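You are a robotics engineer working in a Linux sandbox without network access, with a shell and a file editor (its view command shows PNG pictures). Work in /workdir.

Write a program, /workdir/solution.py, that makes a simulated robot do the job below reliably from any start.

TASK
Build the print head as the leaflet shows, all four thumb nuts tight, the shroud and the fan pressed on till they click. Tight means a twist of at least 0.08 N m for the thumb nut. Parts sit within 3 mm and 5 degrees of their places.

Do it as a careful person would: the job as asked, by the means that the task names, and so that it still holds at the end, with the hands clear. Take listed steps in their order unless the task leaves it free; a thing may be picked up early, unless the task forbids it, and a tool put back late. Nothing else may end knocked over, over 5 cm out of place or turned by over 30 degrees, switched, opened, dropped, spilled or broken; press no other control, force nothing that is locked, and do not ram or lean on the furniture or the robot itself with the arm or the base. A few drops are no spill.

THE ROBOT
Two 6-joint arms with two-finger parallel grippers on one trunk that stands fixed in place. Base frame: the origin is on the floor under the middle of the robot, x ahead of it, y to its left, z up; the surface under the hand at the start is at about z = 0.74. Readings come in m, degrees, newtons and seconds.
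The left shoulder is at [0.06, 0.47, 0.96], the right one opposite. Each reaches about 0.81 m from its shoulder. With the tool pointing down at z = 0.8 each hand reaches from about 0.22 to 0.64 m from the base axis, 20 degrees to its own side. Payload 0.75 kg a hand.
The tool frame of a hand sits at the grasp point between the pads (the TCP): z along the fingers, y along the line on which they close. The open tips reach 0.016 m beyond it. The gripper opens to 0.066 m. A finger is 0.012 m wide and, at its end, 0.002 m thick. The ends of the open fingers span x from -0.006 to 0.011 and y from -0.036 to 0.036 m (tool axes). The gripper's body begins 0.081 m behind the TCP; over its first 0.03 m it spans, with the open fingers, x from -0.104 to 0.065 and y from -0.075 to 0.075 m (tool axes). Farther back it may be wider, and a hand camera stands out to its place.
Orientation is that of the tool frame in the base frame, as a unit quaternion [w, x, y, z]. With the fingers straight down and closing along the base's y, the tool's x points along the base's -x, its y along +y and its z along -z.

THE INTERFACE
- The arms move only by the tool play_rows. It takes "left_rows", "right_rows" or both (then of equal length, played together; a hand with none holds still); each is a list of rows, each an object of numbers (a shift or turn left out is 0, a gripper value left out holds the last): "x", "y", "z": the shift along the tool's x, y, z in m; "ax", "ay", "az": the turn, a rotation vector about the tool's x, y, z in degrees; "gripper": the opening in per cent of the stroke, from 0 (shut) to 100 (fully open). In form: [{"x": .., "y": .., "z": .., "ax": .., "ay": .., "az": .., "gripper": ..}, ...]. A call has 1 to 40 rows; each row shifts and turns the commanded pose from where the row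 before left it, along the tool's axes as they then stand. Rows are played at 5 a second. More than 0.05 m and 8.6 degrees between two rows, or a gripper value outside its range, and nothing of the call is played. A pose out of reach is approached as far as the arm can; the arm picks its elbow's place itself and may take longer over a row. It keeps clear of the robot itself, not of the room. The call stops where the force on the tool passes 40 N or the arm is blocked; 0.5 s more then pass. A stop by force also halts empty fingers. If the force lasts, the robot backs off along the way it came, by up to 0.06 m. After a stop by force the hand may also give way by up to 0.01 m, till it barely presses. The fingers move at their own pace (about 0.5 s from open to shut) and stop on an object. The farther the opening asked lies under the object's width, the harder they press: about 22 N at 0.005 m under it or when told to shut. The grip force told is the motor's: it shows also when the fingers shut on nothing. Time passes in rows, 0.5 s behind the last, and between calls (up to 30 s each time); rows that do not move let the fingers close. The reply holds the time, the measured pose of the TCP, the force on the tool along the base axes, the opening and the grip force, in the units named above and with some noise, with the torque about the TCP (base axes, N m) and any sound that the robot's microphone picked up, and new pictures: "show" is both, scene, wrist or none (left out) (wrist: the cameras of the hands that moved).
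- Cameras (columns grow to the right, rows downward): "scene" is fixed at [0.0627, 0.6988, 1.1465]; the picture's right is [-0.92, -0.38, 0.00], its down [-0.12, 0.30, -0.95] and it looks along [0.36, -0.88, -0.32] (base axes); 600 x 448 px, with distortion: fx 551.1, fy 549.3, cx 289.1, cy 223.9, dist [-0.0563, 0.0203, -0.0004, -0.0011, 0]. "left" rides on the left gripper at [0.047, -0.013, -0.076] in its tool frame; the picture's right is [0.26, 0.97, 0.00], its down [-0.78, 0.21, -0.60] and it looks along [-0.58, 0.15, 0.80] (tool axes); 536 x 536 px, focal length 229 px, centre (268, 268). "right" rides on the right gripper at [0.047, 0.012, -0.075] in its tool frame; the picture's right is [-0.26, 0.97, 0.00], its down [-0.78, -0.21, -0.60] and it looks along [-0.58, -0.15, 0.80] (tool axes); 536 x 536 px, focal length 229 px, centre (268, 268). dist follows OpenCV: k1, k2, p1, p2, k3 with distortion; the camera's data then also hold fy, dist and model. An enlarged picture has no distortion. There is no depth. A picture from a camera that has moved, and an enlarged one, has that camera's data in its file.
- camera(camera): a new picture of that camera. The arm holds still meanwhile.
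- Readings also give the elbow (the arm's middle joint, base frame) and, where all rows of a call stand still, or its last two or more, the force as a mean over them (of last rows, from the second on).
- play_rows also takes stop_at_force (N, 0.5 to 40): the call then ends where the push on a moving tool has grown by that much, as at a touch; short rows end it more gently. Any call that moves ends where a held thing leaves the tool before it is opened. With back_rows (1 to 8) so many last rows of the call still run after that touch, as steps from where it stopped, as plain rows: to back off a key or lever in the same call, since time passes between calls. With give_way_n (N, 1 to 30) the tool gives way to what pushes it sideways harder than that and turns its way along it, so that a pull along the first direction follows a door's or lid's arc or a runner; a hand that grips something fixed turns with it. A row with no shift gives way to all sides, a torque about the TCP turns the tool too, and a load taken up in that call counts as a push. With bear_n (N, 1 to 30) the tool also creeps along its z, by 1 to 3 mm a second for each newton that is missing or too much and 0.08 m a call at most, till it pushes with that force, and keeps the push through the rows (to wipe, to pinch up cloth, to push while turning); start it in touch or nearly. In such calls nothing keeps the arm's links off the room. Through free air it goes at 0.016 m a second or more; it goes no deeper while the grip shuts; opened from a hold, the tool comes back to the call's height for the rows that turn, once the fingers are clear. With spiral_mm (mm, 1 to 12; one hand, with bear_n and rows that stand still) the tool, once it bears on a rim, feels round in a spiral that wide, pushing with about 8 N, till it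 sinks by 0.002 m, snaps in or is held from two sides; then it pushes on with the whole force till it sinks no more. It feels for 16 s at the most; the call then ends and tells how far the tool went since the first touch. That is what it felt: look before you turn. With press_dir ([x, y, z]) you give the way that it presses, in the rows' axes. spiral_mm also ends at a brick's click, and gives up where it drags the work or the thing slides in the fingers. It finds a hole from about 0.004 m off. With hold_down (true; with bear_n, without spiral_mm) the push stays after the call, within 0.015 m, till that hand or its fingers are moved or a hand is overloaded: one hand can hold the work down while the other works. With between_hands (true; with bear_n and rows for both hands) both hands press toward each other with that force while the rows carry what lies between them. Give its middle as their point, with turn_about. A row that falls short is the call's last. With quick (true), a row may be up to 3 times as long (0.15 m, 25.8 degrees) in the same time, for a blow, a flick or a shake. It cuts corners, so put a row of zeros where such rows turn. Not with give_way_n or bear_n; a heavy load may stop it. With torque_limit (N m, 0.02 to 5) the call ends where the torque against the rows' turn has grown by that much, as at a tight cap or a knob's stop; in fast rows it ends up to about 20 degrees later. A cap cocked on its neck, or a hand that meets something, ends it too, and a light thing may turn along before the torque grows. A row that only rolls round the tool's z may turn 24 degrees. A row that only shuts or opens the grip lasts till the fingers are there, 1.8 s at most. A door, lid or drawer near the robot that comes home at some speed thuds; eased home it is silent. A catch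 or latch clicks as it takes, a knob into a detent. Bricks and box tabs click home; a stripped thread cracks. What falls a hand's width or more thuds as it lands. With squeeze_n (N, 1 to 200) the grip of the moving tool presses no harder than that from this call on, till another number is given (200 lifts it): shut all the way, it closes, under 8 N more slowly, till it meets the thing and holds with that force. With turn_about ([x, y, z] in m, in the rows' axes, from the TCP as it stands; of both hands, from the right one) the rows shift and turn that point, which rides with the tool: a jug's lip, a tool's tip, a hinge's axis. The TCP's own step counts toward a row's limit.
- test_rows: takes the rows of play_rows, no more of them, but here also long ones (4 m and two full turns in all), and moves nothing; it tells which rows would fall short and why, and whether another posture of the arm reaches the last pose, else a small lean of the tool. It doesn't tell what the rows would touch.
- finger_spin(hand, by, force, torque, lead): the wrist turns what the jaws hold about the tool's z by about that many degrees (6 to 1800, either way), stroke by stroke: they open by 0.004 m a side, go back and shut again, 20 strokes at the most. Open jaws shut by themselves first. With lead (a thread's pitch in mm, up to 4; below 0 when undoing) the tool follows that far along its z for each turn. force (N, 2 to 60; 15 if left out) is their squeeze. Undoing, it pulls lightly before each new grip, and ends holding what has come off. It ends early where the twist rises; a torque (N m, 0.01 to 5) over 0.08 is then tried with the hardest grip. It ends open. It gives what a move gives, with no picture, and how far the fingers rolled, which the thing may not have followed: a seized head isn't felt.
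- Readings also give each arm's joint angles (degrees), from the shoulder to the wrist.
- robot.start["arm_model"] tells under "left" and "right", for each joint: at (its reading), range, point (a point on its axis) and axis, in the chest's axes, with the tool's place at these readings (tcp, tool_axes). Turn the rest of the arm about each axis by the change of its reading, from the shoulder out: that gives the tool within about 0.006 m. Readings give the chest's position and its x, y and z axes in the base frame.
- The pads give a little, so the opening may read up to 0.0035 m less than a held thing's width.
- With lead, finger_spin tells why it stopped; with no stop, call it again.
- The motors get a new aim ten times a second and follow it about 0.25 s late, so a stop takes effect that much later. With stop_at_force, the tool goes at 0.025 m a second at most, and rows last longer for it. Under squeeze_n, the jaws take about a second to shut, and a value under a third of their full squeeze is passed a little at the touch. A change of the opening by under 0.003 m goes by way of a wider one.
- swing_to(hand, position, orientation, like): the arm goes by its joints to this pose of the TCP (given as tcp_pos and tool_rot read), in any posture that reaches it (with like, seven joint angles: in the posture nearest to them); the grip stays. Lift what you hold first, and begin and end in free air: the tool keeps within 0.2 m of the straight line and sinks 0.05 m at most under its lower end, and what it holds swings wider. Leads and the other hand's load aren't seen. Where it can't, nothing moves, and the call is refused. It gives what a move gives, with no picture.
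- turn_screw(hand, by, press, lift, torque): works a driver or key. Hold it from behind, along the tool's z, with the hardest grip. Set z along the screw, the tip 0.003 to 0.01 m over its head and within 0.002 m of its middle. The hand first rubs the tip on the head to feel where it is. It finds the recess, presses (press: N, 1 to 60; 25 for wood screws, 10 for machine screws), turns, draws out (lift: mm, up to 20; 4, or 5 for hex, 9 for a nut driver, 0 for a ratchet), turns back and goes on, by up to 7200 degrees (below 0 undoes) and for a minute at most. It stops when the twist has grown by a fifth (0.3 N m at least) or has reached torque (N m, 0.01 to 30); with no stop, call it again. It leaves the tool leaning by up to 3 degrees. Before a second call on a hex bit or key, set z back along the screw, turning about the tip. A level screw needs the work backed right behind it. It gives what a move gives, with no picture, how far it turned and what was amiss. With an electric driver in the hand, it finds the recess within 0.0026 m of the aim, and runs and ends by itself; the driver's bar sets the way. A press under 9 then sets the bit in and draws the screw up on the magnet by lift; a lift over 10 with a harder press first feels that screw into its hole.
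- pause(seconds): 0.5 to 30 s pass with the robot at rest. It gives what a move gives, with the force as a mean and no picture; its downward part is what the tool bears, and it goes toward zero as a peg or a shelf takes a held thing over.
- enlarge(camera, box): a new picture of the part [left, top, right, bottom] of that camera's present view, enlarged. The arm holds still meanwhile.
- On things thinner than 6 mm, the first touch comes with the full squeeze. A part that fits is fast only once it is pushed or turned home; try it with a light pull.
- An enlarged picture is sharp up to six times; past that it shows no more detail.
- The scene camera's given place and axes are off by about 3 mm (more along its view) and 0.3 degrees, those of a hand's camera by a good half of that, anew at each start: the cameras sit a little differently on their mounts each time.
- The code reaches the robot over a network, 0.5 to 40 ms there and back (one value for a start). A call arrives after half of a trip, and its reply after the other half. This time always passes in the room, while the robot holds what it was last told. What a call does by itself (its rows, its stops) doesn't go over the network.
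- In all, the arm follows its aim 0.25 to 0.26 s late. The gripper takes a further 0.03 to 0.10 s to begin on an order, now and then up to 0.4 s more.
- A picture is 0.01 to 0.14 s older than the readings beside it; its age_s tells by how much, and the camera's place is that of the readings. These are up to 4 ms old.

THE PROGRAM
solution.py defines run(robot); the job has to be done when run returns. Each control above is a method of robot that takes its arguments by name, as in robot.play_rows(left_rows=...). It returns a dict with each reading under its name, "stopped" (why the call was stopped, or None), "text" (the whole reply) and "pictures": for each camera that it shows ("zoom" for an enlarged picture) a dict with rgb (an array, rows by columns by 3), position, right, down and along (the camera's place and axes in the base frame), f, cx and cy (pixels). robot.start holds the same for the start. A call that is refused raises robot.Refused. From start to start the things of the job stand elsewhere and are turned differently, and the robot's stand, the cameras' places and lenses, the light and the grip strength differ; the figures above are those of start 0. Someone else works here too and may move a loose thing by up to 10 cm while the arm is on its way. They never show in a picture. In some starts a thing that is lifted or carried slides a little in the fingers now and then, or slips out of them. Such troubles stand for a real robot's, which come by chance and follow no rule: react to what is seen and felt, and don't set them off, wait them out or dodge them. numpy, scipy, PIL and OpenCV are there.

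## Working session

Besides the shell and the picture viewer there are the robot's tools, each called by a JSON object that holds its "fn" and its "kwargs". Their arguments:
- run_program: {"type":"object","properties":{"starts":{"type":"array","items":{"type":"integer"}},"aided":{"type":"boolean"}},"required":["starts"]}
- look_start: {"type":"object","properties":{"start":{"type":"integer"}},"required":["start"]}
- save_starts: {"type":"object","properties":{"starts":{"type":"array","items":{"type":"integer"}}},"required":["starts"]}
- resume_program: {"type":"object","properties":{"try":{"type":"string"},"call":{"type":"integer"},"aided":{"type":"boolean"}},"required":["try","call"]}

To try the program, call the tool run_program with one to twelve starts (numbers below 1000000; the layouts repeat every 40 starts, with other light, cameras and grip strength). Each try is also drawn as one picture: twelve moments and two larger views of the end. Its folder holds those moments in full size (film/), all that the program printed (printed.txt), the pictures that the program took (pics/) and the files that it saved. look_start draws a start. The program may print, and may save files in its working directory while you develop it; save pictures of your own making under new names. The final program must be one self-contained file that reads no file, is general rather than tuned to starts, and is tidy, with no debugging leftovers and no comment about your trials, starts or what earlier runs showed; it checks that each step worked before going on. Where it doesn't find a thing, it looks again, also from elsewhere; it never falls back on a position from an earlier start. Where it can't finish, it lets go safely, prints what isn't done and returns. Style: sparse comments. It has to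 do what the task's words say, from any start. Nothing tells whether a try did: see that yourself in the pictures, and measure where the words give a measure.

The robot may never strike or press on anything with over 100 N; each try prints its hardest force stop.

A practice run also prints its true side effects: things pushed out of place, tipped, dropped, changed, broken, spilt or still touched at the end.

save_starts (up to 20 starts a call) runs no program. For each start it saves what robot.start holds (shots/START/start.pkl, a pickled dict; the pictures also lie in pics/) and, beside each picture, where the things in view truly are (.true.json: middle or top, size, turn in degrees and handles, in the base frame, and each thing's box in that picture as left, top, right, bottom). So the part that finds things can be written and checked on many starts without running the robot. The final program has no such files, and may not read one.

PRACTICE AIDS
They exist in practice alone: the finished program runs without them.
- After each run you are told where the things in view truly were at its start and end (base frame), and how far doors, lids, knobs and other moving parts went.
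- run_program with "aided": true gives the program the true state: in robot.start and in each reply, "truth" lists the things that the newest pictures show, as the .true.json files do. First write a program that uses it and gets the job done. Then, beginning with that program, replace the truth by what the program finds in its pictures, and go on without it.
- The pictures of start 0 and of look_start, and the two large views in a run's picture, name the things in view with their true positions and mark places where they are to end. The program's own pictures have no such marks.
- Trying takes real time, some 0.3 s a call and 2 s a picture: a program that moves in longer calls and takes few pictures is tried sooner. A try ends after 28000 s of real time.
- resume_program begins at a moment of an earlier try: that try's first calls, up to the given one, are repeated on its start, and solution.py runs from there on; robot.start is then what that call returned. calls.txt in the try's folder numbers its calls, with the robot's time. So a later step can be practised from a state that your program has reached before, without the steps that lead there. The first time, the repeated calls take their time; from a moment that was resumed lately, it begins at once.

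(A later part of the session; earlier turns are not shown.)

```bash
cd /workdir; cat src/handle.py
```

```text
# For pressing on each kind: the height of its top, the gap between the fingertips and their place along its y (mm).
TOPS = {'round': (9, 7, 0), 'hex': (9, 7, 0), 'wheel': (10, 12, 0), 'mount': (8, 8, 0), 'hotend': (22, 8, 7),
        'shroud': (26, 34, 0), 'fan': (10, 10, 0)}
CLICKING = ('shroud', 'fan')
RINGS = ('round', 'hex', 'wheel')


def take_hold(bench, arm, part, grasp):
    def goal(height=0.0):
        return shifted(part.T @ grasp.onto, UP * height)

    print('== pick', part.kind, part.T[:2, 3] * 1000, arm.side, 'tilt', grasp.tilt, grasp.lean, 'width', grasp.width, 'clock %.0f' % dbg.clock)  #DBG
    bench.travel(arm, goal(0.045), grasp.opening)
    part.doubt(0.001, 0.13 if part.kind == 'hex' else 0.02)
    bench.check(arm, part)
    arm.settle(goal(0.016), PAD, across=0.002, height=0.005, tries=3)
    bench.check(arm, part)
    arm.move(goal())
    arm.settle(goal(), PAD, across=0.0013, height=0.0015, lean=0.035, tries=4)
    if np.linalg.norm(arm.miss(goal(), PAD)[:3]) < 0.005:
        arm.jaws(0)
    dbg.true(part.kind, part.T[:3, 3])  #DBG
    print('    closed', arm.width, arm.miss(goal(), PAD) * MM)  #DBG
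    if not max(grasp.width - 0.0045, 0.001) < arm.width < grasp.width + 0.002:
        arm.jaws(grasp.opening)
        part.doubt(0.003, 0.1)
        part.missed.append((arm.side, goal()[:3, :3]))
        raise Setback('the fingers missed the %s' % part.kind)
    part.grip = inv(grasp.T) @ grasp.onto @ inv(arm.pose()) @ part.T
    part.grip = frame([0, -apply(part.grip, apply(grasp.T, PAD))[1], 0]) @ part.grip
    arm.held, part.width = part, arm.width


def pick(bench, arm, part, grasp):
    take_hold(bench, arm, part, grasp)
    arm.move(shifted(arm.pose(), UP * 0.014), still=0)


def inspect(bench, arm):
    """A close look at the part in the hand and at the plate behind it."""
    part = arm.held
    view = arm.picture(arm.box_around(apply(part.grip, part.shape.corners), 110))
    good = bench.fit_grip(arm, view)
    if part is not bench.plate and bench.plate in bench.parts:
        bench.sight(arm, view, bench.plate)
    dbg.view(view, arm)  #DBG
    return good


def release(arm):
    part, T = arm.held, arm.pose() @ arm.held.grip
    part.grip, arm.held = None, None
    part.put(T, 0.0015, 0.03)
    arm.jaws(arm.width + 0.009)
    arm.move(shifted(arm.pose(), UP * 0.04))


def set_down(bench, arm, seat):
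    part = arm.held

    def goal(height=0.0):
        return shifted(seat, UP * height) @ inv(part.grip)

    height = max(0.015, 0.5 * part.shape.radius)
    bench.travel(arm, goal(height))
    bench.look(arm)
    inspect(bench, arm)
    if np.abs(gap(goal(height), arm.pose())[3:]).max() > 0.1:
        bench.travel(arm, goal(height))
    for _ in range(3):
        arm.move(goal(-0.0015))
        if arm.miss(goal(), PAD)[2] > -0.003:
            break
    else:
        arm.bear(6)
        arm.lean(0)
    print('    down', seat[:2, 3] * 1000, arm.miss(goal(), PAD) * MM, 'press %.1f' % arm.press)  #DBG
    release(arm)
    bench.check(arm, part)
    dbg.true(part.kind, part.T[:3, 3])  #DBG


def relay(bench, part, plan):
    _, arm, grasp, seat = plan
    if part is bench.plate and handle_of(bench):
        take_hold(bench, arm, part, grasp)
        arm.move(seat @ inv(part.grip), 0.006)
        print('    slid', seat[:2, 3] * 1000, arm.miss(seat @ inv(part.grip), PAD) * MM, 'press %.1f' % arm.press)  #DBG
        release(arm)
        bench.check(arm, part)
        dbg.true(part.kind, part.T[:3, 3])  #DBG
    else:
        pick(bench, arm, part, grasp)
        set_down(bench, arm, seat)


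def put_away(bench, arm):
    part = arm.held
    seats, costs = free_places(bench, part, [arm])
    poses = seats @ inv(part.grip)
    for i in np.argsort(costs + strain(arm, poses) + np.random.uniform(0, 0.5, len(costs)))[:300]:
        if workable(bench, arm, poses[i], part.width + 0.009, part, {}) < np.inf:
            return set_down(bench, arm, seats[i])
    set_down(bench, arm, part.T)


def site_plate(bench, seat=np.eye(4), hands=1):
    """Bring the plate to where it is easy to work on and so many hands reach this seat; parts in its way are moved."""
    plate = bench.plate
    for _ in range(6):
        for _, T, hull, blocking in [place for place in plate_places(bench) if len(reaching(bench, place[1] @ seat)) >= hands][:20]:
            if np.allclose(T, plate.T) and not blocking:
                return
            move = plan_relay(bench, blocking, bench.arms, hull) if blocking else (plate, plan_move(bench, plate, T[None], 50, {}))
            if move and move[1]:
                print('== site', T[:2, 3], [p.kind for p in blocking])  #DBG
                relay(bench, *move)
                break
        else:
            return


def fetch(bench, kind, seat):
    """Take up a part of this kind so that it can go to its seat; gives the arm and the seat as it will be turned."""
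    plate = bench.plate
    for detours in range(5):
        seats = np.array([plate.T @ seat @ turned(np.radians(a)) for a in TURNS[kind]])
        inward = (plate.T[:2, 3] - seats[0, :2, 3]) / 0.05
        loose, cache, best = [p for p in bench.lying() if p.kind == kind], {}, None
        if not loose:
            break
        for part in loose:
            plan = plan_move(bench, part, seats, STEEPEST[kind], cache, lambda T: -0.5 * T[:, :2, 0] @ inward,
                             best[1][0] if best else 9 + 8 * detours)
            best = (part, plan) if plan else best
        if best:
            part, (_, arm, grasp, place) = best
            seat = inv(plate.T) @ place
            pick(bench, arm, part, grasp)
            return arm, seat
        readiest = [min(bench.arms, key=lambda a: upright(a, seats[:1, :3, 3], 0.09)[0])]
        move = plan_relay(bench, loose, readiest if detours else reaching(bench, seats[0]) or readiest)
        move = move or plan_relay(bench, [p for p in loose if not reaching(bench, p.T)], bench.arms)
        move = move or plan_clearing(bench, loose)
        if move:
            relay(bench, *move)
        else:
            site_plate(bench, seat, 2 - detours % 2)
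    bench.parts = [p for p in bench.parts if p.kind != kind]
    raise Setback('there is no %s within reach' % kind)


class Fitting:
    """A part on its way to a seat on the plate, which it first meets lead above that."""

    def __init__(self, bench, arm, seat, lead):
        self.bench, self.arm, self.part, self.seat, self.lead = bench, arm, arm.held, seat, lead
        self.grip, self.turns, self.clicks, self.snaps = None, 0.0, bench.clicks, arm.snaps

    @property
    def place(self):
        return self.bench.plate.T @ self.seat

    def goal(self, height=0.0):
        return shifted(self.place, UP * height) @ inv(self.part.grip)

    def off(self):
        """How far the held part is beside its seat and above it."""
        e = gap(self.arm.pose() @ self.part.grip, self.place)
        print('    off', e * MM, 'press %.1f' % self.arm.press, self.arm.force)  #DBG
        return np.hypot(*e[:2]), e[2]

    def approach(self, height):
        self.bench.travel(self.arm, self.goal(self.lead + height))
        self.bench.check(self.arm, self.bench.plate)

    def snagged(self):
        self.bench.check(self.arm, self.bench.plate)
        return False

    def line_up(self):
        """Hover just over the seat; tells whether the part is ready to go down."""
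        arm = self.arm
        if not inspect(self.bench, arm):
            arm.move(shifted(self.goal(self.lead + 0.02), np.random.uniform(-0.01, 0.01, 3) * [1, 1, 0]))
            return self.snagged()
        point = self.part.grip[:3, 3]
        arm.settle(self.goal(self.lead + 0.0035), point, across=0.0012, height=0.002)
        return self.snagged() or arm.settle(self.goal(self.lead + 0.003), point, across=0.0006, height=0.0022) or self.snagged()

    def review(self):
        self.bench.plate.doubt(0.001, 0.015)
        self.bench.look(self.arm)
        inspect(self.bench, self.arm)
        return self.off()

    def comes_along(self):
        """Lift the held part a little; where the plate follows, set it down again and say so."""
        arm, plate, rest = self.arm, self.bench.plate, self.arm.pose()

        def resting():
            return refine(arm.picture(), Body(plate.shape, plate.T, spread([0.001] * 3 + [0.005] * 3), arm.blockers())).score

        before = resting()
        arm.settle(shifted(rest, UP * 0.011), PAD, across=0.003, height=0.002, tries=3)
        fast = resting() < max(0.7 * before, 0.3)
        print('    pull', before, fast)  #DBG
        if fast:
            arm.move(shifted(rest, -UP * 0.002), 0.004)
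        return fast

    def withdraw(self):
        """Draw the held part off the work. If it binds and the plate hangs from it, lower both again and give False."""
        bench, arm, rest = self.bench, self.arm, self.arm.pose()
        depth = self.lead - self.off()[1]
        arm.move(shifted(rest, UP * (max(depth, 0) + 0.009)), 0.008)
        bench.plate.doubt(0.001, 0.015)
        if depth > 0.012 and bench.look(arm)[1][bench.plate] is False:
            print('    HOOKED')  #DBG
            arm.move(rest, 0.005)
            bench.plate.doubt(0.005, 0.1)
            return False
        bench.check(arm, bench.plate)
        return True

    def lower(self):
        """Take the part down from over its seat; tells whether it got there."""
        arm, lead = self.arm, self.lead
        last = 0.001 if self.part.kind in CLICKING else -0.001
        first = max(lead - 0.007, last)
        arm.move(self.goal(first), 0.003)
        if self.off()[1] > max(lead - 0.0035, 0.0032):
            return False
        if first > last:
            arm.move(self.goal(last), 0.007)
        beside, above = self.review()
        # A ring that is this low is either on its post or well beside it.
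        return beside < (0.0055 if self.part.kind in RINGS else 0.0025) and above < max(lead - 0.006, 0.0032)

    def insert(self):
        self.approach(0.014)
        for _ in range(8):
            if self.line_up() and (self.lower() or not self.withdraw()):
                self.grip = self.part.grip
                return release(self.arm)
        raise Setback('the %s would not go on' % self.part.kind)

    def hand_at(self, height, ahead, along=0.0):
        """The upright hand, turned as it is, with its fingertips over the part."""
        x = self.arm.pose()[:3, 0]
        R = rot([0, 0, np.arctan2(-x[1], -x[0])]) @ DOWN
        return frame(apply(self.place, [0, along, height]), R) @ frame([-ahead, 0, 0] - TIP)

    def press(self, forces):
        """Push on the part with the fingertips, ever harder till it clicks."""
        arm, (top, width, along) = self.arm, np.array(TOPS[self.part.kind]) / 1000
        arm.move(self.hand_at(top + self.lead + 0.004, 0.0035, along), grip=width)
        arm.settle(self.hand_at(top + 0.005, 0.0035, along), TIP, across=0.0012, height=0.003)
        arm.move(self.hand_at(top - 0.002, 0.0035, along), 0.003)
        for force in forces:
            arm.bear(force)
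            if self.bench.clicks > self.clicks:
                break
        arm.lean(0)
        arm.move(shifted(arm.pose(), UP * 0.03))
        self.bench.plate.doubt(0.002, 0.03)

    def rests(self, height=0.0):
        """Whether the part is seen to rest on its seat, or that far above it."""
        bench, arm, plate, shape = self.bench, self.arm, self.bench.plate, self.part.shape
        bench.look(arm)
        view = arm.picture(arm.box_at(apply(self.place, shape.centre), shape.radius + 0.012))
        bench.sight(arm, view, plate)
        view.T, place = arm.pose() @ arm.eye, shifted(self.place, UP * height)
        cov = spread([0.0007, 0.0007, 0.003, 0.02, 0.02, 0.02])
        blockers = arm.blockers() + [(s, plate.T @ T, -0.0005) for s, T in bench.pieces]
        poses = [place @ frame([0, 0, 0.014 * a], rot([a, 0, 0])) for a in ((0, 0.12, 0.24) if self.part.kind == 'hotend' else (0,))]
        body = max((locate(view, shape, T, cov, blockers) for T in poses), key=lambda b: b.score)
        above = (apply(body.T, shape.corners) - apply(place, shape.corners))[:, 2].max()
        print('    rests %.2f/%d c%.2f above %.1f' % (body.score, body.count, coloured(view, body), above * 1000), gap(body.T, self.place) * MM)  #DBG
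        dbg.view(view, arm)  #DBG
        dbg.true(self.part.kind, self.place[:3, 3])  #DBG
        dbg.true('plate', plate.T[:3, 3])  #DBG
        return body.score > PASS[self.part.kind] and coloured(view, body) > 0.5 and above < (0.0055 if len(poses) > 1 else 0.003)

    def home(self):
        """See to it that the part is on its seat, and has clicked if it should."""
        kind = self.part.kind
        if kind in CLICKING:
            self.press((10, 18, 26, 31))
            print('    CLICKS', self.bench.clicks)  #DBG
            seated = self.rests()
            return self.bench.clicks > self.clicks or seated and kind == 'fan' and self.arm.snaps > self.snaps
        if kind != 'hotend' and self.rests():
            return True
        self.press((8,))
        return self.rests()

    def retake(self):
        """Grip the part again as it was held, and lift it; False if it is fast."""
        bench, arm, part = self.bench, self.arm, self.part
        bench.plate.shape, hand = Shape.joined(bench.pieces), self.place @ inv(self.grip)
        arm.move(shifted(hand, UP * 0.03), grip=part.width + 0.012)
        arm.settle(shifted(hand, UP * 0.015), PAD, across=0.0012, height=0.003)
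        arm.settle(shifted(hand, UP * 0.001), PAD, across=0.0013, height=0.002, tries=3)
        arm.jaws(0)
        if abs(arm.width - part.width) > 0.003:
            arm.jaws(part.width + 0.012)
            raise Setback('the %s is not on its seat' % part.kind)
        arm.held, part.grip = part, inv(arm.pose()) @ self.place
        bench.parts.append(part)
        if part.kind in CLICKING and self.comes_along() or not self.withdraw():
            release(arm)
            return False
        return True

    def fit(self):
        for attempt in range(3):
            if attempt and not self.retake():
                return True
            self.insert()
            self.show()
            if self.home():
                return True
        return False

    def show(self, height=0.0):
        """From now on the plate is looked for with this part on it."""
        bench = self.bench
        bench.parts = [p for p in bench.parts if p is not self.part]
        bench.plate.shape = Shape.joined(bench.pieces + [(self.part.shape, shifted(self.seat, UP * height))])

    def done(self):
        self.show()
        self.bench.pieces.append((self.part.shape, self.seat))
        self.bench.loose[self.part.kind] -= 1


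class Nut(Fitting):
    """A thumb nut is spun down by its rim; the last turns are made by bearing on its top, which also pins the loose plate."""

    END, PITCH, TURNS = np.radians(168), 0.0008, 6.0

    def snagged(self):
        """A nut that dips onto its post may catch the thread; the plate then lifts with it and looks amiss."""
        return not self.bench.look(self.arm)[1][self.bench.plate]

    def threaded(self):
        """Whether the nut is seen at the very start of the thread; across the line of sight that shows best."""
        beside, above = self.review()
        hand = self.arm.pose()
        top = apply(hand @ self.part.grip, UP * 0.008)
        ray = top - apply(hand, self.arm.eye[:3, 3])
        across = np.linalg.norm(np.cross(top - apply(self.place, UP * 0.014), ray)) / np.linalg.norm(ray)
        print('    across %.2f' % (across * 1000))  #DBG
        return across < 0.0007 and beside < 0.0014 and above < self.lead - 0.0006

    def start(self):
        """Set the nut on its post and give it a first turn."""
        arm, lead = self.arm, self.lead
        q = arm.solve(self.goal(lead))
        if q is not None:
            self.seat = self.seat @ turned(q[5] * arm.chain.clockwise + np.radians(160))
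        self.approach(0.022)
        for _ in range(8):
            if not self.line_up():
                continue
            arm.move(self.goal(lead - 0.005), 0.003)
            arm.lean(4)
            if self.threaded() or self.comes_along():
                arm.held = None
                self.show(self.up)
                return self.stroke()
        raise Setback('the nut would not start')

    def stroke(self):
        arm, begun = self.arm, self.arm.wound
        arm.lean(4)
        arm.roll(self.END - arm.wound)
        self.turns += (arm.wound - begun) / 2 / np.pi
        arm.lean(0, [opening(0.026)])

    @property
    def up(self):
        return self.PITCH * max(self.TURNS + 0.2 - self.turns, 0)

    def follow_plate(self):
        """Find the plate again, which may have turned with the nut."""
        bench, arm, plate = self.bench, self.arm, self.bench.plate
        self.show(self.up)
        view, before, pivot = arm.picture(), plate.T, frame(self.place[:3, 3])
        uv, c = view.project(self.place[:3, 3])
        for angles, reach in ((np.arange(-12, 5, 2), 5), (np.arange(-60, 13, 3), 35), (np.arange(0, 360, 3), 10)):
            poses = [pivot @ turned(a) @ inv(pivot) @ before for a in np.radians(angles)]
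            for _, k, shift in search(view, plate.shape, poses, reach, arm.blockers(), 1 + reach / 20)[:3]:
                plate.put(shifted(poses[k], view.on_plane(uv + shift, pivot[2, 3]) - pivot[:3, 3]), 0.002 + reach / 2e4, 0.04)
                seen = bench.sight(arm, view, plate)
                dbg.view(view, arm)  #DBG
                if seen:
                    self.turns += min(gap(plate.T, before)[5], 0) / 2 / np.pi
                    dbg.nut(self, before)  #DBG
                    return
        plate.put(before, 0.002, 0.03)
        bench.parts.remove(plate)
        raise Setback('the plate has moved')

    def spin(self):
        """Run the nut most of the way down; False if it isn't on its post."""
        arm = self.arm
        for _ in range(9):
            if self.turns > self.TURNS - 1.7:
                break
            arm.roll(-self.END - arm.wound)
            self.follow_plate()
            goal = self.hand_at(self.up + 0.005, 0.0005)
            arm.settle(goal, TIP, across=0.0013, height=0.002, tries=6)
            if np.abs(arm.miss(goal, TIP)[:3]).max() > 0.003:
                continue
            arm.jaws(0)
            if arm.width > 0.015:
                self.stroke()
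                continue
            arm.move(shifted(goal, UP * 0.025), grip=0.026)
            if not self.rests(self.up):
                return False
        return True

    def come_back(self):
        bench = self.bench
        self.arm = arm = min(bench.arms, key=lambda a: upright(a, self.place[None, :3, 3], 0.09)[0])
        out = self.place[:3, 3] - arm.shoulder
        bench.travel(arm, frame(self.place[:3, 3] + UP * 0.055, rot([0, 0, np.arctan2(out[1], out[0])]) @ DOWN), 0.026)
        bench.check(arm, bench.plate)

    def onto_top(self, wound, ahead):
        arm = self.arm
        arm.move(self.hand_at(self.up + 0.015, ahead), still=0)
        arm.roll(wound - arm.wound, after=[opening(0.012)])
        self.follow_plate()
        arm.settle(self.hand_at(self.up + 0.0125, ahead), TIP, across=0.0007, height=0.002, lean=0.012)
        arm.move(self.hand_at(self.up + 0.008, ahead), 0.003)

    def rub(self, turn):
        """A light stroke on top: the fingertips slip once the nut is seated."""
        self.onto_top(-self.END, 0)
        self.arm.lean(9)
        self.arm.roll(np.radians(turn))
        self.turns += turn / 360
        self.arm.lean(0)

    def wrench(self, force, limit):
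        """Bear hard on the nut and turn; tells whether the twist rose to the limit."""
        arm, inward, x = self.arm, (self.bench.plate.T - self.place)[:2, 3], self.arm.pose()[:2, 0]
        wound = arm.wound + np.arctan2(x[1], x[0]) - np.arctan2(inward[1], inward[0]) - 0.3
        self.onto_top(np.clip((wound + np.pi) % (2 * np.pi) - np.pi, -self.END, self.END - 0.8), 0.003)
        arm.bear(force)
        begun = arm.wound  #DBG
        tight = not arm.roll(np.radians(45), 2.6, torque_limit=limit)
        print('    WRENCH', tight, limit, 'rolled %.1f' % np.degrees(arm.wound - begun), 'twist %.3f' % arm.twist, 'press %.1f' % arm.press)  #DBG
        arm.lean(0)
        return tight

    def tighten(self):
        while self.turns < self.TURNS - 0.02:
            self.rub(np.clip(360 * (self.TURNS - self.turns), 30, 320))
        for attempt in range(12):
            tight = self.wrench(min(25 + attempt, 29), 0.11 if attempt < 2 else 0.095)
            if tight:
                break
            if attempt % 3 == 2:
                self.rub(200)
        self.arm.move(shifted(self.arm.pose(), UP * 0.025))
        self.follow_plate()
        return tight
```

```bash
cd /workdir; grep -n -E 'forget' runs/042_start134/log.txt | head -3; n=$(grep -n -E 'forget' runs/042_start134/log.txt | head -1 | cut -d: -f1); sed -n "$((n-30)),$((n+10))p" runs/042_start134/log.txt | cut -c1-220; sed -n 1,200p src/arm.py
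```

```text
119:  forget shroud [ 655.29 -139.51]
120:  forget fan [ 527.34 -291.59]
121:  forget nut [335.02 -99.96]
   spot pic  [518. 116.] ['wheel']
   pic 36 (call 42, 17 s) wheel 0.13/65 c0.50 s0 +0/0
     facing plate 70
   pic 37 (call 44, 23 s) plate 0.69/400 s11 [3.2, -0.4, -2.3]; wheel 0.81/57 s10 [-1.8, 0.9, 2.2]; wheel 0.83/102 s4 [-0.5, 0.2, -2.4]; nut 0.85/24 s0 [-0.1, -0.2, -0.3]; nut 0.69/70 s3 [-1.2, -0.9, -3.3] +1/1
   spot pic  [210.  46.] ['fan']
   pic 38 (call 45, 23 s) fan 0.27/145 c0.50 s1 +0/0
   spot pic  [682.  -6.] ['fan']
   pic 39 (call 46, 23 s) fan 0.36/171 c0.05 s1 +0/0
   spot pic  [488. -90.] ['wheel']
   pic 40 (call 47, 23 s) wheel 0.86/102 c1.00 s0 +0/0
  found wheel [488.59 -90.1 ] 0 0.86 1.00
     facing mount 53
   pic 41 (call 49, 30 s) mount 0.84/400 s1 [-1.2, -0.4, -0.6]; hotend 0.62/232 s1 [-0.6, -0.5, 0.1]; wheel 0.59/102 s0 [-0.1, -0.3, -0.4]; wheel 0.84/102 s0 [-0.0, -0.2, -0.5]; nut 0.56/69 s0 [-0.8, -0.4, -1.2] +2/2
fingers right [np.float64(0.88), np.float64(0.83)] [[-0.0, 0.7, 4.0], [-0.1, 0.7, 4.2]]
   pic 42 (call 54, 38 s) wheel 0.60/86 s2 [-5.0, 13.8, 3.0]; wheel 0.83/102 s23 [-16.9, -27.5, -4.4]; !nut 0.53/69 s32 [4.7, -9.6, -1.4]; nut 0.53/70 s7 [-2.1, 4.4, -5.0] +0/0
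   spot pic  [ 672. -144.] ['shroud']
   pic 43 (call 56, 38 s) shroud 0.72/252 c1.00 s107 +0/0
  found shroud [ 655.53 -139.53] 25 0.49 1.00
   spot pic  [ 218. -124.] ['fan']
   pic 44 (call 57, 38 s) fan 0.30/165 c0.50 s1 +0/0
   spot pic  [ 224. -195.] ['fan']
   pic 45 (call 58, 38 s) fan 0.28/198 c0.50 s17 +0/0
   spot pic  [ 530. -276.] ['fan']
   pic 46 (call 59, 38 s) fan 0.60/109 c1.00 s0 +0/0
  found fan [ 527.34 -291.59] 53 0.60 1.00
   spot pic  [ 249. -434.] ['fan']
   pic 47 (call 60, 38 s) fan 0.26/200 c0.50 s1 +0/0
   spot pic  [ 220. -153.] ['fan']
   pic 48 (call 61, 38 s) fan 0.28/161 c0.50 s0 +0/0
   pic 49 (call 63, 42 s) !plate 0.22/80 s21 [9.7, 6.2, 6.9]; !shroud 0.19/252 s2 [1.2, -4.1, 0.8]; !fan 0.15/219 s1 [1.0, -2.8, 0.0]; !wheel 0.11/78 s0 [0.4, 0.3, -0.1]; !nut 0.13/58 s1 [1.3, -1.0, -1.1] +0/0
  forget shroud [ 655.29 -139.51]
  forget fan [ 527.34 -291.59]
  forget nut [335.02 -99.96]
   spot pic  [ 490. -304.] ['fan']
   pic 50 (call 67, 42 s) fan 0.73/219 c1.00 s3 +0/0
  found fan [ 488.43 -303.99] 53 0.73 1.00
   spot pic  [ 616. -159.] ['shroud']
   pic 51 (call 68, 42 s) shroud 0.66/206 c1.00 s77 +0/0
   spot pic  [ 476. -371.] ['nut']
   pic 52 (call 69, 42 s) nut 0.26/69 c0.50 s0 +0/0
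   spot pic  [ 484. -425.] ['nut']

TABLE = 0.74
STROKE = 0.066
DOWN = np.diag([-1.0, 1, -1])
UP = np.array([0, 0, 1.0])
TIP = np.array([0, 0, 0.016])
BULK = np.array([(0, 0.047, -0.07, 1), (0, -0.047, -0.07, 1), (0.029, 0, -0.09, 1)])


def shifted(T, d):
    return frame(d) @ T


def turned(yaw):
    return frame(R=rot([0, 0, yaw]))


def heading(T):
    return np.arctan2(T[1, 0], T[0, 0])


def camera_pose(pic):
    return frame(pic['position'], Rotation.from_matrix(np.array([pic['right'], pic['down'], pic['along']]).T).as_matrix())


def opening(width):
    return {'gripper': float(np.clip(width / STROKE * 100, 0, 100))}


def body_gap(T):
    """How far hands at these poses keep from the robot's own sloping front."""
    p = T[..., :3, :] @ BULK.T
    return (p[..., 0, :] + 0.2 * np.minimum(p[..., 2, :] - 0.83, 0.045)).min(-1) - 0.205


def hand_parts(T, width):
    return [(SHAPES['finger+'], T @ frame([0, width / 2, 0])), (SHAPES['finger-'], T @ frame([0, -width / 2, 0]))]


class Setback(Exception):
    """Something went otherwise than planned; a fresh look may put it right."""


class Filter:
    """A Kalman filter over the errors of both arms and the places of the parts."""

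    def __init__(self):
        self.x, self.P = np.zeros(0), np.zeros((0, 0))

    def add(self, mean, sigma):
        n = len(self.x)
        self.x = np.r_[self.x, mean]
        self.P = np.pad(self.P, (0, len(mean)))
        self.P[n:, n:] = np.diag(np.square(sigma))
        return slice(n, len(self.x))

    def reset(self, at, mean, sigma):
        self.x[at], self.P[at], self.P[:, at] = mean, 0, 0
        self.loosen(at, sigma)

    def loosen(self, at, sigma):
        self.P[at, at] += np.diag(np.square(sigma))

    def fade(self, at, keep, sigma):
        self.x[at] *= keep
        self.P[at] *= keep
        self.P[:, at] *= keep
        self.loosen(at, sigma * np.sqrt(1 - keep ** 2))

    def update(self, H, info, pull):
        PH = self.P @ H.T
        K = PH @ np.linalg.inv(np.eye(len(H)) + info @ H @ PH)
        self.x += K @ pull
        self.P -= K @ info @ PH.T
        self.P = (self.P + self.P.T) / 2


class Arm:
    """One arm: where its hand truly is, and moves that make up for the joints' friction."""

    GIVE = np.radians([0.66, 0.66, 0.34, 0.9, 0.87, 2])
    LOADED = 0.22
    LOCAL = np.r_[[0.0009] * 3, [0.004] * 3]

    def __init__(self, robot, side, filt):
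        self.robot, self.side, self.filt = robot, side, filt
        self.chain = Chain(robot.start, side)
        self.sign = 1 if side == 'left' else -1
        self.shoulder = self.chain.points[1]
        self.aim = None
        self.take(robot.start)
        self.q_seen = self.q
        self.q_mid = self.chain.ik(frame([0.42, 0.18 * self.sign, TABLE + 0.06], rot([0, 0, -0.7 * self.sign]) @ DOWN), self.q)
        self.mid, self.J_mid = self.chain.jacobian(self.q_mid)
        self.offsets = filt.add(np.zeros(6), np.radians([0.7, 0.7, 1.2, 2.5, 2.5, 3]))
        self.shift = filt.add(np.zeros(3), [0.004] * 3)
        self.mounting = filt.add(np.zeros(6), [0.0008] * 3 + [0.003] * 3)
        self.local = filt.add(np.zeros(6), self.LOCAL)
        pic = robot.start['pictures'][side]
        self.eye = inv(self.chain.fk(self.q)) @ camera_pose(pic)
        self.lens = pic['f'], np.array([pic['cx'], pic['cy']]), np.array(pic['rgb'].shape[1::-1])
        self.wood, self.held, self.parked, self.snaps, self.pops = None, None, False, 0, 0

    def model(self):
        x = self.filt.x
        dq, local, mount = x[self.offsets], x[self.local], x[self.mounting]
        shift = x[self.shift] + local[:3] + self.mid[:3, 3] - self.chain.fk(self.q_mid + dq)[:3, 3]
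        return dq, shift, rot(local[3:]), frame(mount[:3], rot(mount[3:]))

    def pose(self, q=None):
        dq, shift, R, mount = self.model()
        T = self.chain.fk((self.q if q is None else q) + dq)
        return frame(T[:3, 3] + shift, R @ T[:3, :3]) @ mount

    def slopes(self, point):
        """How the hand's true pose, taken at a point, changes with the filter's state."""
        T, J = self.chain.jacobian(self.q + self.filt.x[self.offsets])
        H = np.zeros((6, len(self.filt.x)))
        H[:, self.offsets] = J
        H[:3, self.offsets] -= self.J_mid[:3]
        H[:3, self.shift] = np.eye(3)
        H[:, self.mounting] = np.kron(np.eye(2), T[:3, :3])
        H[:, self.local] = np.eye(6)
        H[:3] += np.cross(H[3:].T, point - T[:3, 3]).T
        return H

    def solve(self, goal, margin=0.0, near=None):
        """Joint readings that bring the hand to a true pose, or None; the wrist is flipped if that is nearer to near."""
        dq, shift, R, mount = self.model()
        T = goal @ inv(mount)
        q = self.chain.closed_ik(frame(T[:3, 3] - shift, R.T @ T[:3, :3]), margin)
        if q is None:
            return None
        if near is not None and abs(q[3] - near[3]) > np.pi / 2 and abs(q[4]) < 0.7:
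            q[3:] = q[3] - np.pi * np.sign(q[3] - near[3]), -q[4], q[5] + np.pi
        q = q - dq
        q[5] = (q[5] + np.pi) % (2 * np.pi) - np.pi
        room = np.minimum(q - self.chain.limits[:, 0], self.chain.limits[:, 1] - q)
        clear = not margin or body_gap(self.chain.fk(q)) > margin + 0.003
        return q if clear and room.min() > 0.015 + 3.5 * margin else None

    def take(self, reply):
        """Keep the readings; the torques tell how far each joint's command, its aim, is ahead of it."""
        side = self.side
        self.q, self.width = self.chain.read(reply, side), reply[side + '_grip_width']
        self.force = np.array(reply.get(side + '_mean force', reply[side + '_force']))
        _, points, axes = self.chain.links(self.q)
        self.torques = -np.r_[np.cross(axes, points[4] - points)[:3] @ self.force, axes[3:] @ reply[side + '_ft_torque']]
        felt = self.q + self.lag(self.torques)
        known = self.aim is not None and not reply.get('stopped') and np.abs(felt - self.aim).max() < 0.03
        self.aim = 0.55 * felt + 0.45 * self.aim if known else felt
        return reply

    def lag(self, torques):
        soft = np.clip(self.GIVE * torques, *self.dead_band(self.q) * 1.25)
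        return soft + (self.GIVE * torques - soft) * self.LOADED

    def dead_band(self, q):
        """How far each joint's command must lead, backward and forward, for it to slide."""
        r = self.lever(q)
        return np.radians([[-0.14, -0.34 - 2.41 * r, -0.44, -0.05, -0.18, -0.11], [0.14, 0.22 + 1.19 * r, 0.33, 0.05, 0.18, 0.11]])

    def lever(self, q):
        points = self.chain.links(q)[1]
        return np.linalg.norm((points[4] - points[1])[:2])

    @property
    def press(self):
        """The force with which the hand bears down, once it has been sent downward."""
        return (self.torques[1] - 1.15 * self.dead_band(self.q)[1, 1] / self.GIVE[1]) / self.lever(self.q)

    def play(self, rows, **kw):
        self.parked = False
        reply = self.take(self.robot.play_rows(**{self.side + '_rows': rows}, **kw))
        stopped, heard = reply['stopped'], str(reply.get('heard'))
        self.snaps, self.pops = self.snaps + heard.count('snap'), self.pops + heard.count('pop')
        if stopped:  #DBG
            print('  STOP', self.side, stopped)  #DBG
        if self.held and self.width < self.held.width / 2:
            kind, self.held = self.held.kind, None
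            raise Setback('the %s slipped out' % kind)
        return not stopped

    def rows(self, aims):
        rows = []
        for a, b in zip([self.aim] + aims, aims):
            e = gap(self.chain.fk(b), self.chain.fk(a))
            n = int(max(np.linalg.norm(e[:3]) / 0.046, np.linalg.norm(e[3:]) / 0.145, np.abs(b - a).max() / 0.145)) + 1
            poses = [self.chain.fk(q) for q in np.linspace(a, b, n + 1)]
            for A, B in zip(poses, poses[1:]):
                D = inv(A) @ B
                rows.append(dict(zip(('x', 'y', 'z', 'ax', 'ay', 'az'), np.r_[D[:3, 3], np.degrees(rotvec(D[:3, :3]))].tolist())))
        return rows

    def send(self, rows, aim, **kw):
        for i in range(0, len(rows), 40):
            self.aim = aim
            if not self.play(rows[i:i + 40], **kw):
                return False
        return True
```

```bash
cd /workdir; cat src/kin.py; cat src/models.py | sed -n 1,132p
```

```text
import itertools

import numpy as np
from scipy.spatial.transform import Rotation


def rot(v):
    v = np.asarray(v, float)
    a = np.sqrt(v @ v)
    if a < 1e-12:
        return np.eye(3)
    x, y, z = v / a
    K = np.array([[0, -z, y], [z, 0, -x], [-y, x, 0]])
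    return np.eye(3) + np.sin(a) * K + (1 - np.cos(a)) * K @ K


def rotvec(R):
    return Rotation.from_matrix(R).as_rotvec()


def frame(p=(0, 0, 0), R=None):
    T = np.eye(4)
    T[:3, 3] = p
    if R is not None:
        T[:3, :3] = R
    return T


def inv(T):
    return frame(-T[:3, :3].T @ T[:3, 3], T[:3, :3].T)


def apply(T, pts):
    return np.asarray(pts, float) @ T[:3, :3].T + T[:3, 3]


def gap(A, B):
    return np.r_[A[:3, 3] - B[:3, 3], rotvec(A[:3, :3] @ B[:3, :3].T)]


class Chain:
    def __init__(self, start, side):
        m = start['arm_model'][side]
        self.used = [0, 1, 3, 4, 5, 6]
        chest = np.array(start['chest position'])
        self.q0 = np.radians(m['at'])[self.used]
        self.limits = np.radians(m['range'])[self.used]
        self.points = np.array(m['point'])[self.used] + chest
        self.axes = np.array(m['axis'])[self.used]
        self.axes /= np.linalg.norm(self.axes, axis=1)[:, None]
        self.home = frame(m['tcp'] + chest, Rotation.from_matrix(np.array(m['tool_axes']).T).as_matrix())
        S, E, W = self.points[[1, 2, 4]]
        self.upper, self.fore, self.hand = (np.linalg.norm(v) for v in (E - S, W - E, self.home[:3, 3] - W))
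        self.stretch = self.upper + self.fore

    @property
    def clockwise(self):
        return np.sign(self.axes[5] @ self.home[:3, 2])

    def links(self, q):
        T, points, axes = np.eye(4), [], []
        for p, a, d in zip(self.points, self.axes, q - self.q0):
            points.append(apply(T, p))
            axes.append(T[:3, :3] @ a)
            R = rot(a * d)
            T = T @ frame(p - R @ p, R)
        return T @ self.home, np.array(points), np.array(axes)

    def fk(self, q):
        return self.links(q)[0]

    def jacobian(self, q):
        T, points, axes = self.links(q)
        return T, np.vstack([np.cross(axes, T[:3, 3] - points).T, axes.T])

    def ik(self, goal, q):
        q = q.copy()
        for _ in range(40):
            T, J = self.jacobian(q)
            e = gap(goal, T)
            if np.abs(e).max() < 1e-6:
                break
            step = np.linalg.solve(J.T @ J + 1e-6 * np.eye(6), J.T @ e)
            q += step * min(1, 0.3 / np.abs(step).max())
        return q

    def raised(self, start, height):
        """Joint angles that lift the TCP and keep its bearing, as far as that needs no great roll of the forearm."""
        goal, q, w = frame([0, 0, height]) @ self.fk(start), start.copy(), np.r_[[1] * 3, [0.1] * 3]
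        stiff = np.diag([1e-6, 1e-6, 1e-6, 4e-4, 1e-6, 1e-6])
        for _ in range(12):
            T, J = self.jacobian(q)
            J = J * w[:, None]
            step = np.linalg.solve(J.T @ J + stiff, J.T @ (gap(goal, T) * w) - stiff @ (q - start))
            q += step * min(1, 0.3 / (np.abs(step).max() + 1e-9))
        return q

    def closed_ik(self, goal, margin):
        """The elbow-up posture with an unrolled forearm; None where the wrist is out of reach."""
        S, W, upper, fore = self.points[1], self.points[4], self.upper, self.fore
        to = goal[:3, 3] - goal[:3, 2] * self.hand - S
        if not 0.2 < np.linalg.norm(to) < self.stretch - 0.004 - margin:
            return None

        def angles(v):
            d = np.linalg.norm(v)
            lift = np.arcsin(v[2] / d) + np.arccos((upper ** 2 + d * d - fore ** 2) / (2 * upper * d))
            return np.array([np.arctan2(v[1], v[0]) * self.axes[0, 2], -lift, -np.arccos((upper ** 2 + fore ** 2 - d * d) / (2 * upper * fore))])

        q = self.q0.copy()
        q[:3] += angles(to) - angles(W - S)
        q[3] = 0
        T, _, axes = self.links(q)
        for j, k in ((4, 2), (5, 0)):
            a, b = (v - axes[j] * (v @ axes[j]) for v in (T[:3, k], goal[:3, k]))
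            q[j] += np.arctan2(axes[j] @ np.cross(a, b), a @ b)
            T, _, axes = self.links(q)
        q = self.ik(goal, q)
        return q if np.abs(gap(goal, self.fk(q))).max() < 1e-4 else None

    def read(self, reply, side):
        """Joint angles from a reply, sharpened by the finer reading of the TCP."""
        coarse = np.radians(reply[side + '_joint angles'])[self.used]
        T, J = self.jacobian(coarse)
        w = np.r_[[1 / 1e-4] * 3, [1 / 1e-3] * 3, [1 / 7e-4] * 6]
        b = np.r_[gap(read_pose(reply, side), T), np.zeros(6)]
        return coarse + np.linalg.lstsq(np.vstack([J, np.eye(6)]) * w[:, None], b * w, rcond=None)[0]


def read_pose(reply, side):
    w, x, y, z = reply[side + '_tool_rot']
    return frame(reply[side + '_tcp_pos'], Rotation.from_quat([x, y, z, w]).as_matrix())


POSTS = np.array([(-40, 30), (40, 30), (-40, -30), (40, -30)])
DECK, POST_TOP = 6, 41


def plate_shape():
    s = Shape(2.5)
    s.prism(rounded(-54, 54, -44, 44, 5.9), DECK - 1.8, DECK, inner=0.3)
    s.box(-16, 16, 34.3, 42.8, DECK, DECK + 8.9)
    for at in POSTS:
        s.lathe([(2.5, DECK), (2.5, POST_TOP - 1.5), (1.4, POST_TOP)], at, 12, inner=0)
        s.mark(circle(1.4, at, 8), POST_TOP, 0.4)
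    s.colours = [('dark', [(x, y, DECK) for x in (-45, -20, 0, 20, 45) for y in (-35, -12, 12)]),
                 ('red', [(x, 39, DECK + 8.9) for x in (-10, 0, 10)])]
    return s


def round_shape():
    s = Shape(1.5)
    s.lathe([(5.5, 0), (6, 0.5), (6, 8.5)], inner=0)
    s.mark(circle(5.5), 9)
    s.mark(circle(3.3), 9, 0.8)
    s.mark(circle(2.8), 8.5, 0.4)
    s.colours = [('grey', [(*p, 9) for p in circle(4.4, sides=8)])]
    return s


def hex_shape():
    s = Shape(1.5)
    s.lathe([(6.79, 0), (6.79, 9)], sides=6)
    s.mark(circle(2.95), 9, 0.7)
    s.colours = [('brass', [(*p, 9) for p in circle(4.5, sides=8)])]
    return s


def wheel_shape():
    s = Shape(2)
    s.lathe([(9.9, 0), (12, 1.9), (12, 8.1), (9.9, 10)], inner=0)
    s.mark(circle(8.05), 10)
    s.mark(circle(3.3), 10, 0.5)
    s.colours = [('dark', [(*p, 9.5) for p in circle(10.2, sides=8)]), ('grey', [(*p, 10) for p in circle(5.6, sides=8)])]
    return s


def nut_shape():
    s = Shape(2)
    s.lathe([(9.52, 0), (9.52, 10)], weight=0.6)
    s.mark(circle(4.21), 10, 1.5)
    s.colours = [('blue', [(*p, 10) for p in circle(7, sides=8)])]
    return s


def mount_shape():
    s = Shape(2.5)
    s.prism(rounded(-52, 52, 20, 40, 3), 4, 8, inner=0.4)
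    s.prism(rounded(-52, 52, -40, -20, 3), 4, 8, inner=0.4)
    s.box(-23, 23, -22, 22, 4, 8, inner=0.4)
    for at in POSTS:
        s.lathe([(5, 0), (5, 4)], at, 8, weight=0)
        s.mark(circle(2.8, at, 16), 8)
    rail = [(11.3, 8), (14.9, 8), (11.3, 16.3), (14.9, 16.3), (12.3, 18), (13.9, 18)]
    for k in (-1, 1):
        s.solid([(k * x, y, z) for y in (-8, 19.2) for x, z in rail], weight=0.3, inner=0.5)
        s.solid([(k * x, y, z) for z, d in ((8, 0), (23.3, 0), (25.7, 1.2))
                 for x in (6.3 + d, 17) for y in (23.6 + d, 28.8 - d)], weight=0.4)
    s.box(-6.3, 6.3, 23.6, 28.8, 8, 13, weight=0)
    s.colours = [('orange', [(x, y, 8) for x in (-48, -28, 0, 28, 48) for y in (-34, -25, 35)] + [(19, 0, 8), (-19, 0, 8)])]
    return s


def hotend_shape():
    s = Shape(2)
    s.box(-11, 11, -10.8, 15, 0, 22, inner=0.3, weight=0.6)
    s.solid([(x * (10 - 0.8 * (i != 0)), -20.75 + y * (6.25 - 0.8 * (i != 1)), 11 + z * (7.5 - 0.8 * (i != 2)))
             for x in (-1, 1) for y in (-1, 1) for z in (-1, 1) for i in range(3)], inner=0)
    for r0, r1, y0, y1, weight, inner in [(0.5, 2.6, -34, -31.2, 0.5, 0), (3.8, 3.8, -31.2, -27, 0.5, 0), (8, 8, 15, 20.2, 0.5, 0.3),
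                                          (6, 6, 20.2, 26.2, 0.5, 0), (8, 8, 26.2, 30, 0.7, 0.3), (3.2, 3.2, 30, 34, 1, 0)]:
        s.lathe([(r0, y0), (r1, y1)], (0, 11), 16, 'y', weight=weight, inner=inner)
    s.colours = [('grey', [(x, y, 22) for x in (-6, 0, 6) for y in (-6, 2, 10)]),
                 ('red', [(x, y, 18.5) for x in (-6, 0, 6) for y in (-23, -19)])]
    return s


def shroud_shape():
    s = Shape(2.5)
    s.box(-23, 23, -23, 23, 23, 26, inner=0.5)
    s.mark(circle(14, sides=32), 26)
    for k in (-1, 1):
        s.box(k * 15, k * 20, -23, 23, 0, 23, inner=0.4)
        for j in (-1, 1):
            s.box(k * 20.6, k * 23, j * 12.3, j * 23, 26, 31, inner=0.3)
            s.box(k * 12.3, k * 23, j * 20.6, j * 23, 26, 31, inner=0.3)
    s.colours = [('teal', [(*p, 26) for p in circle(18, sides=12)])]
    return s


def fan_shape():
    s = Shape(2.5)
    s.prism(rounded(-20, 20, -20, 20, 3), 0, 10, inner=0.4)
    s.mark(circle(9, sides=32), 10)
    s.mark(circle(18.4, sides=32), 10, 0.3)
    for k in (-1, 1):
        for j in (-1, 1):
            s.mark(circle(1.6, (16 * k, 16 * j), 10), 10, 0.3)
    s.colours = [('dark', [(*p, 10) for p in circle(16, sides=12)]), ('light', [(*p, 10) for p in circle(5, sides=6)])]
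    return s


def finger_shape(k):
    s = Shape(2)
    tip = [(x, y, 16) for x in (-1.3, 8.5) for y in (0.2, 2.3)]
    root = [(21.4, 4.8, -40), (-19.7, 4.8, -40), (21.1, 22, -40), (-18, 22, -40)]
    s.solid([(x, k * y, z) for x, y, z in tip + root], inner=0)
    bow = [(21, -40), (29, -47), (31.5, -54), (30, -61), (24, -68), (21, -95), (-26, -95), (-26, -57), (-19, -40)]
    s.solid([(x, k * y, z) for x, z in bow for y in (4.5 - (z + 40) * 0.08, 25)], weight=0)
    return s


def palm_shape():
    s = Shape(8)
    s.box(-30, 30, -75, 75, -200, -81)
    s.box(25, 65, -28, 28, -111, -66)
    s.box(-112, -25, -28, 28, -165, -81)
    return s


SHAPES = {name: s.done() for name, s in {
    'plate': plate_shape(), 'round': round_shape(), 'hex': hex_shape(),
    'wheel': wheel_shape(), 'nut': nut_shape(), 'mount': mount_shape(), 'hotend': hotend_shape(),
    'shroud': shroud_shape(), 'fan': fan_shape(), 'finger+': finger_shape(1), 'finger-': finger_shape(-1),
    'palm': palm_shape()}.items()}
```

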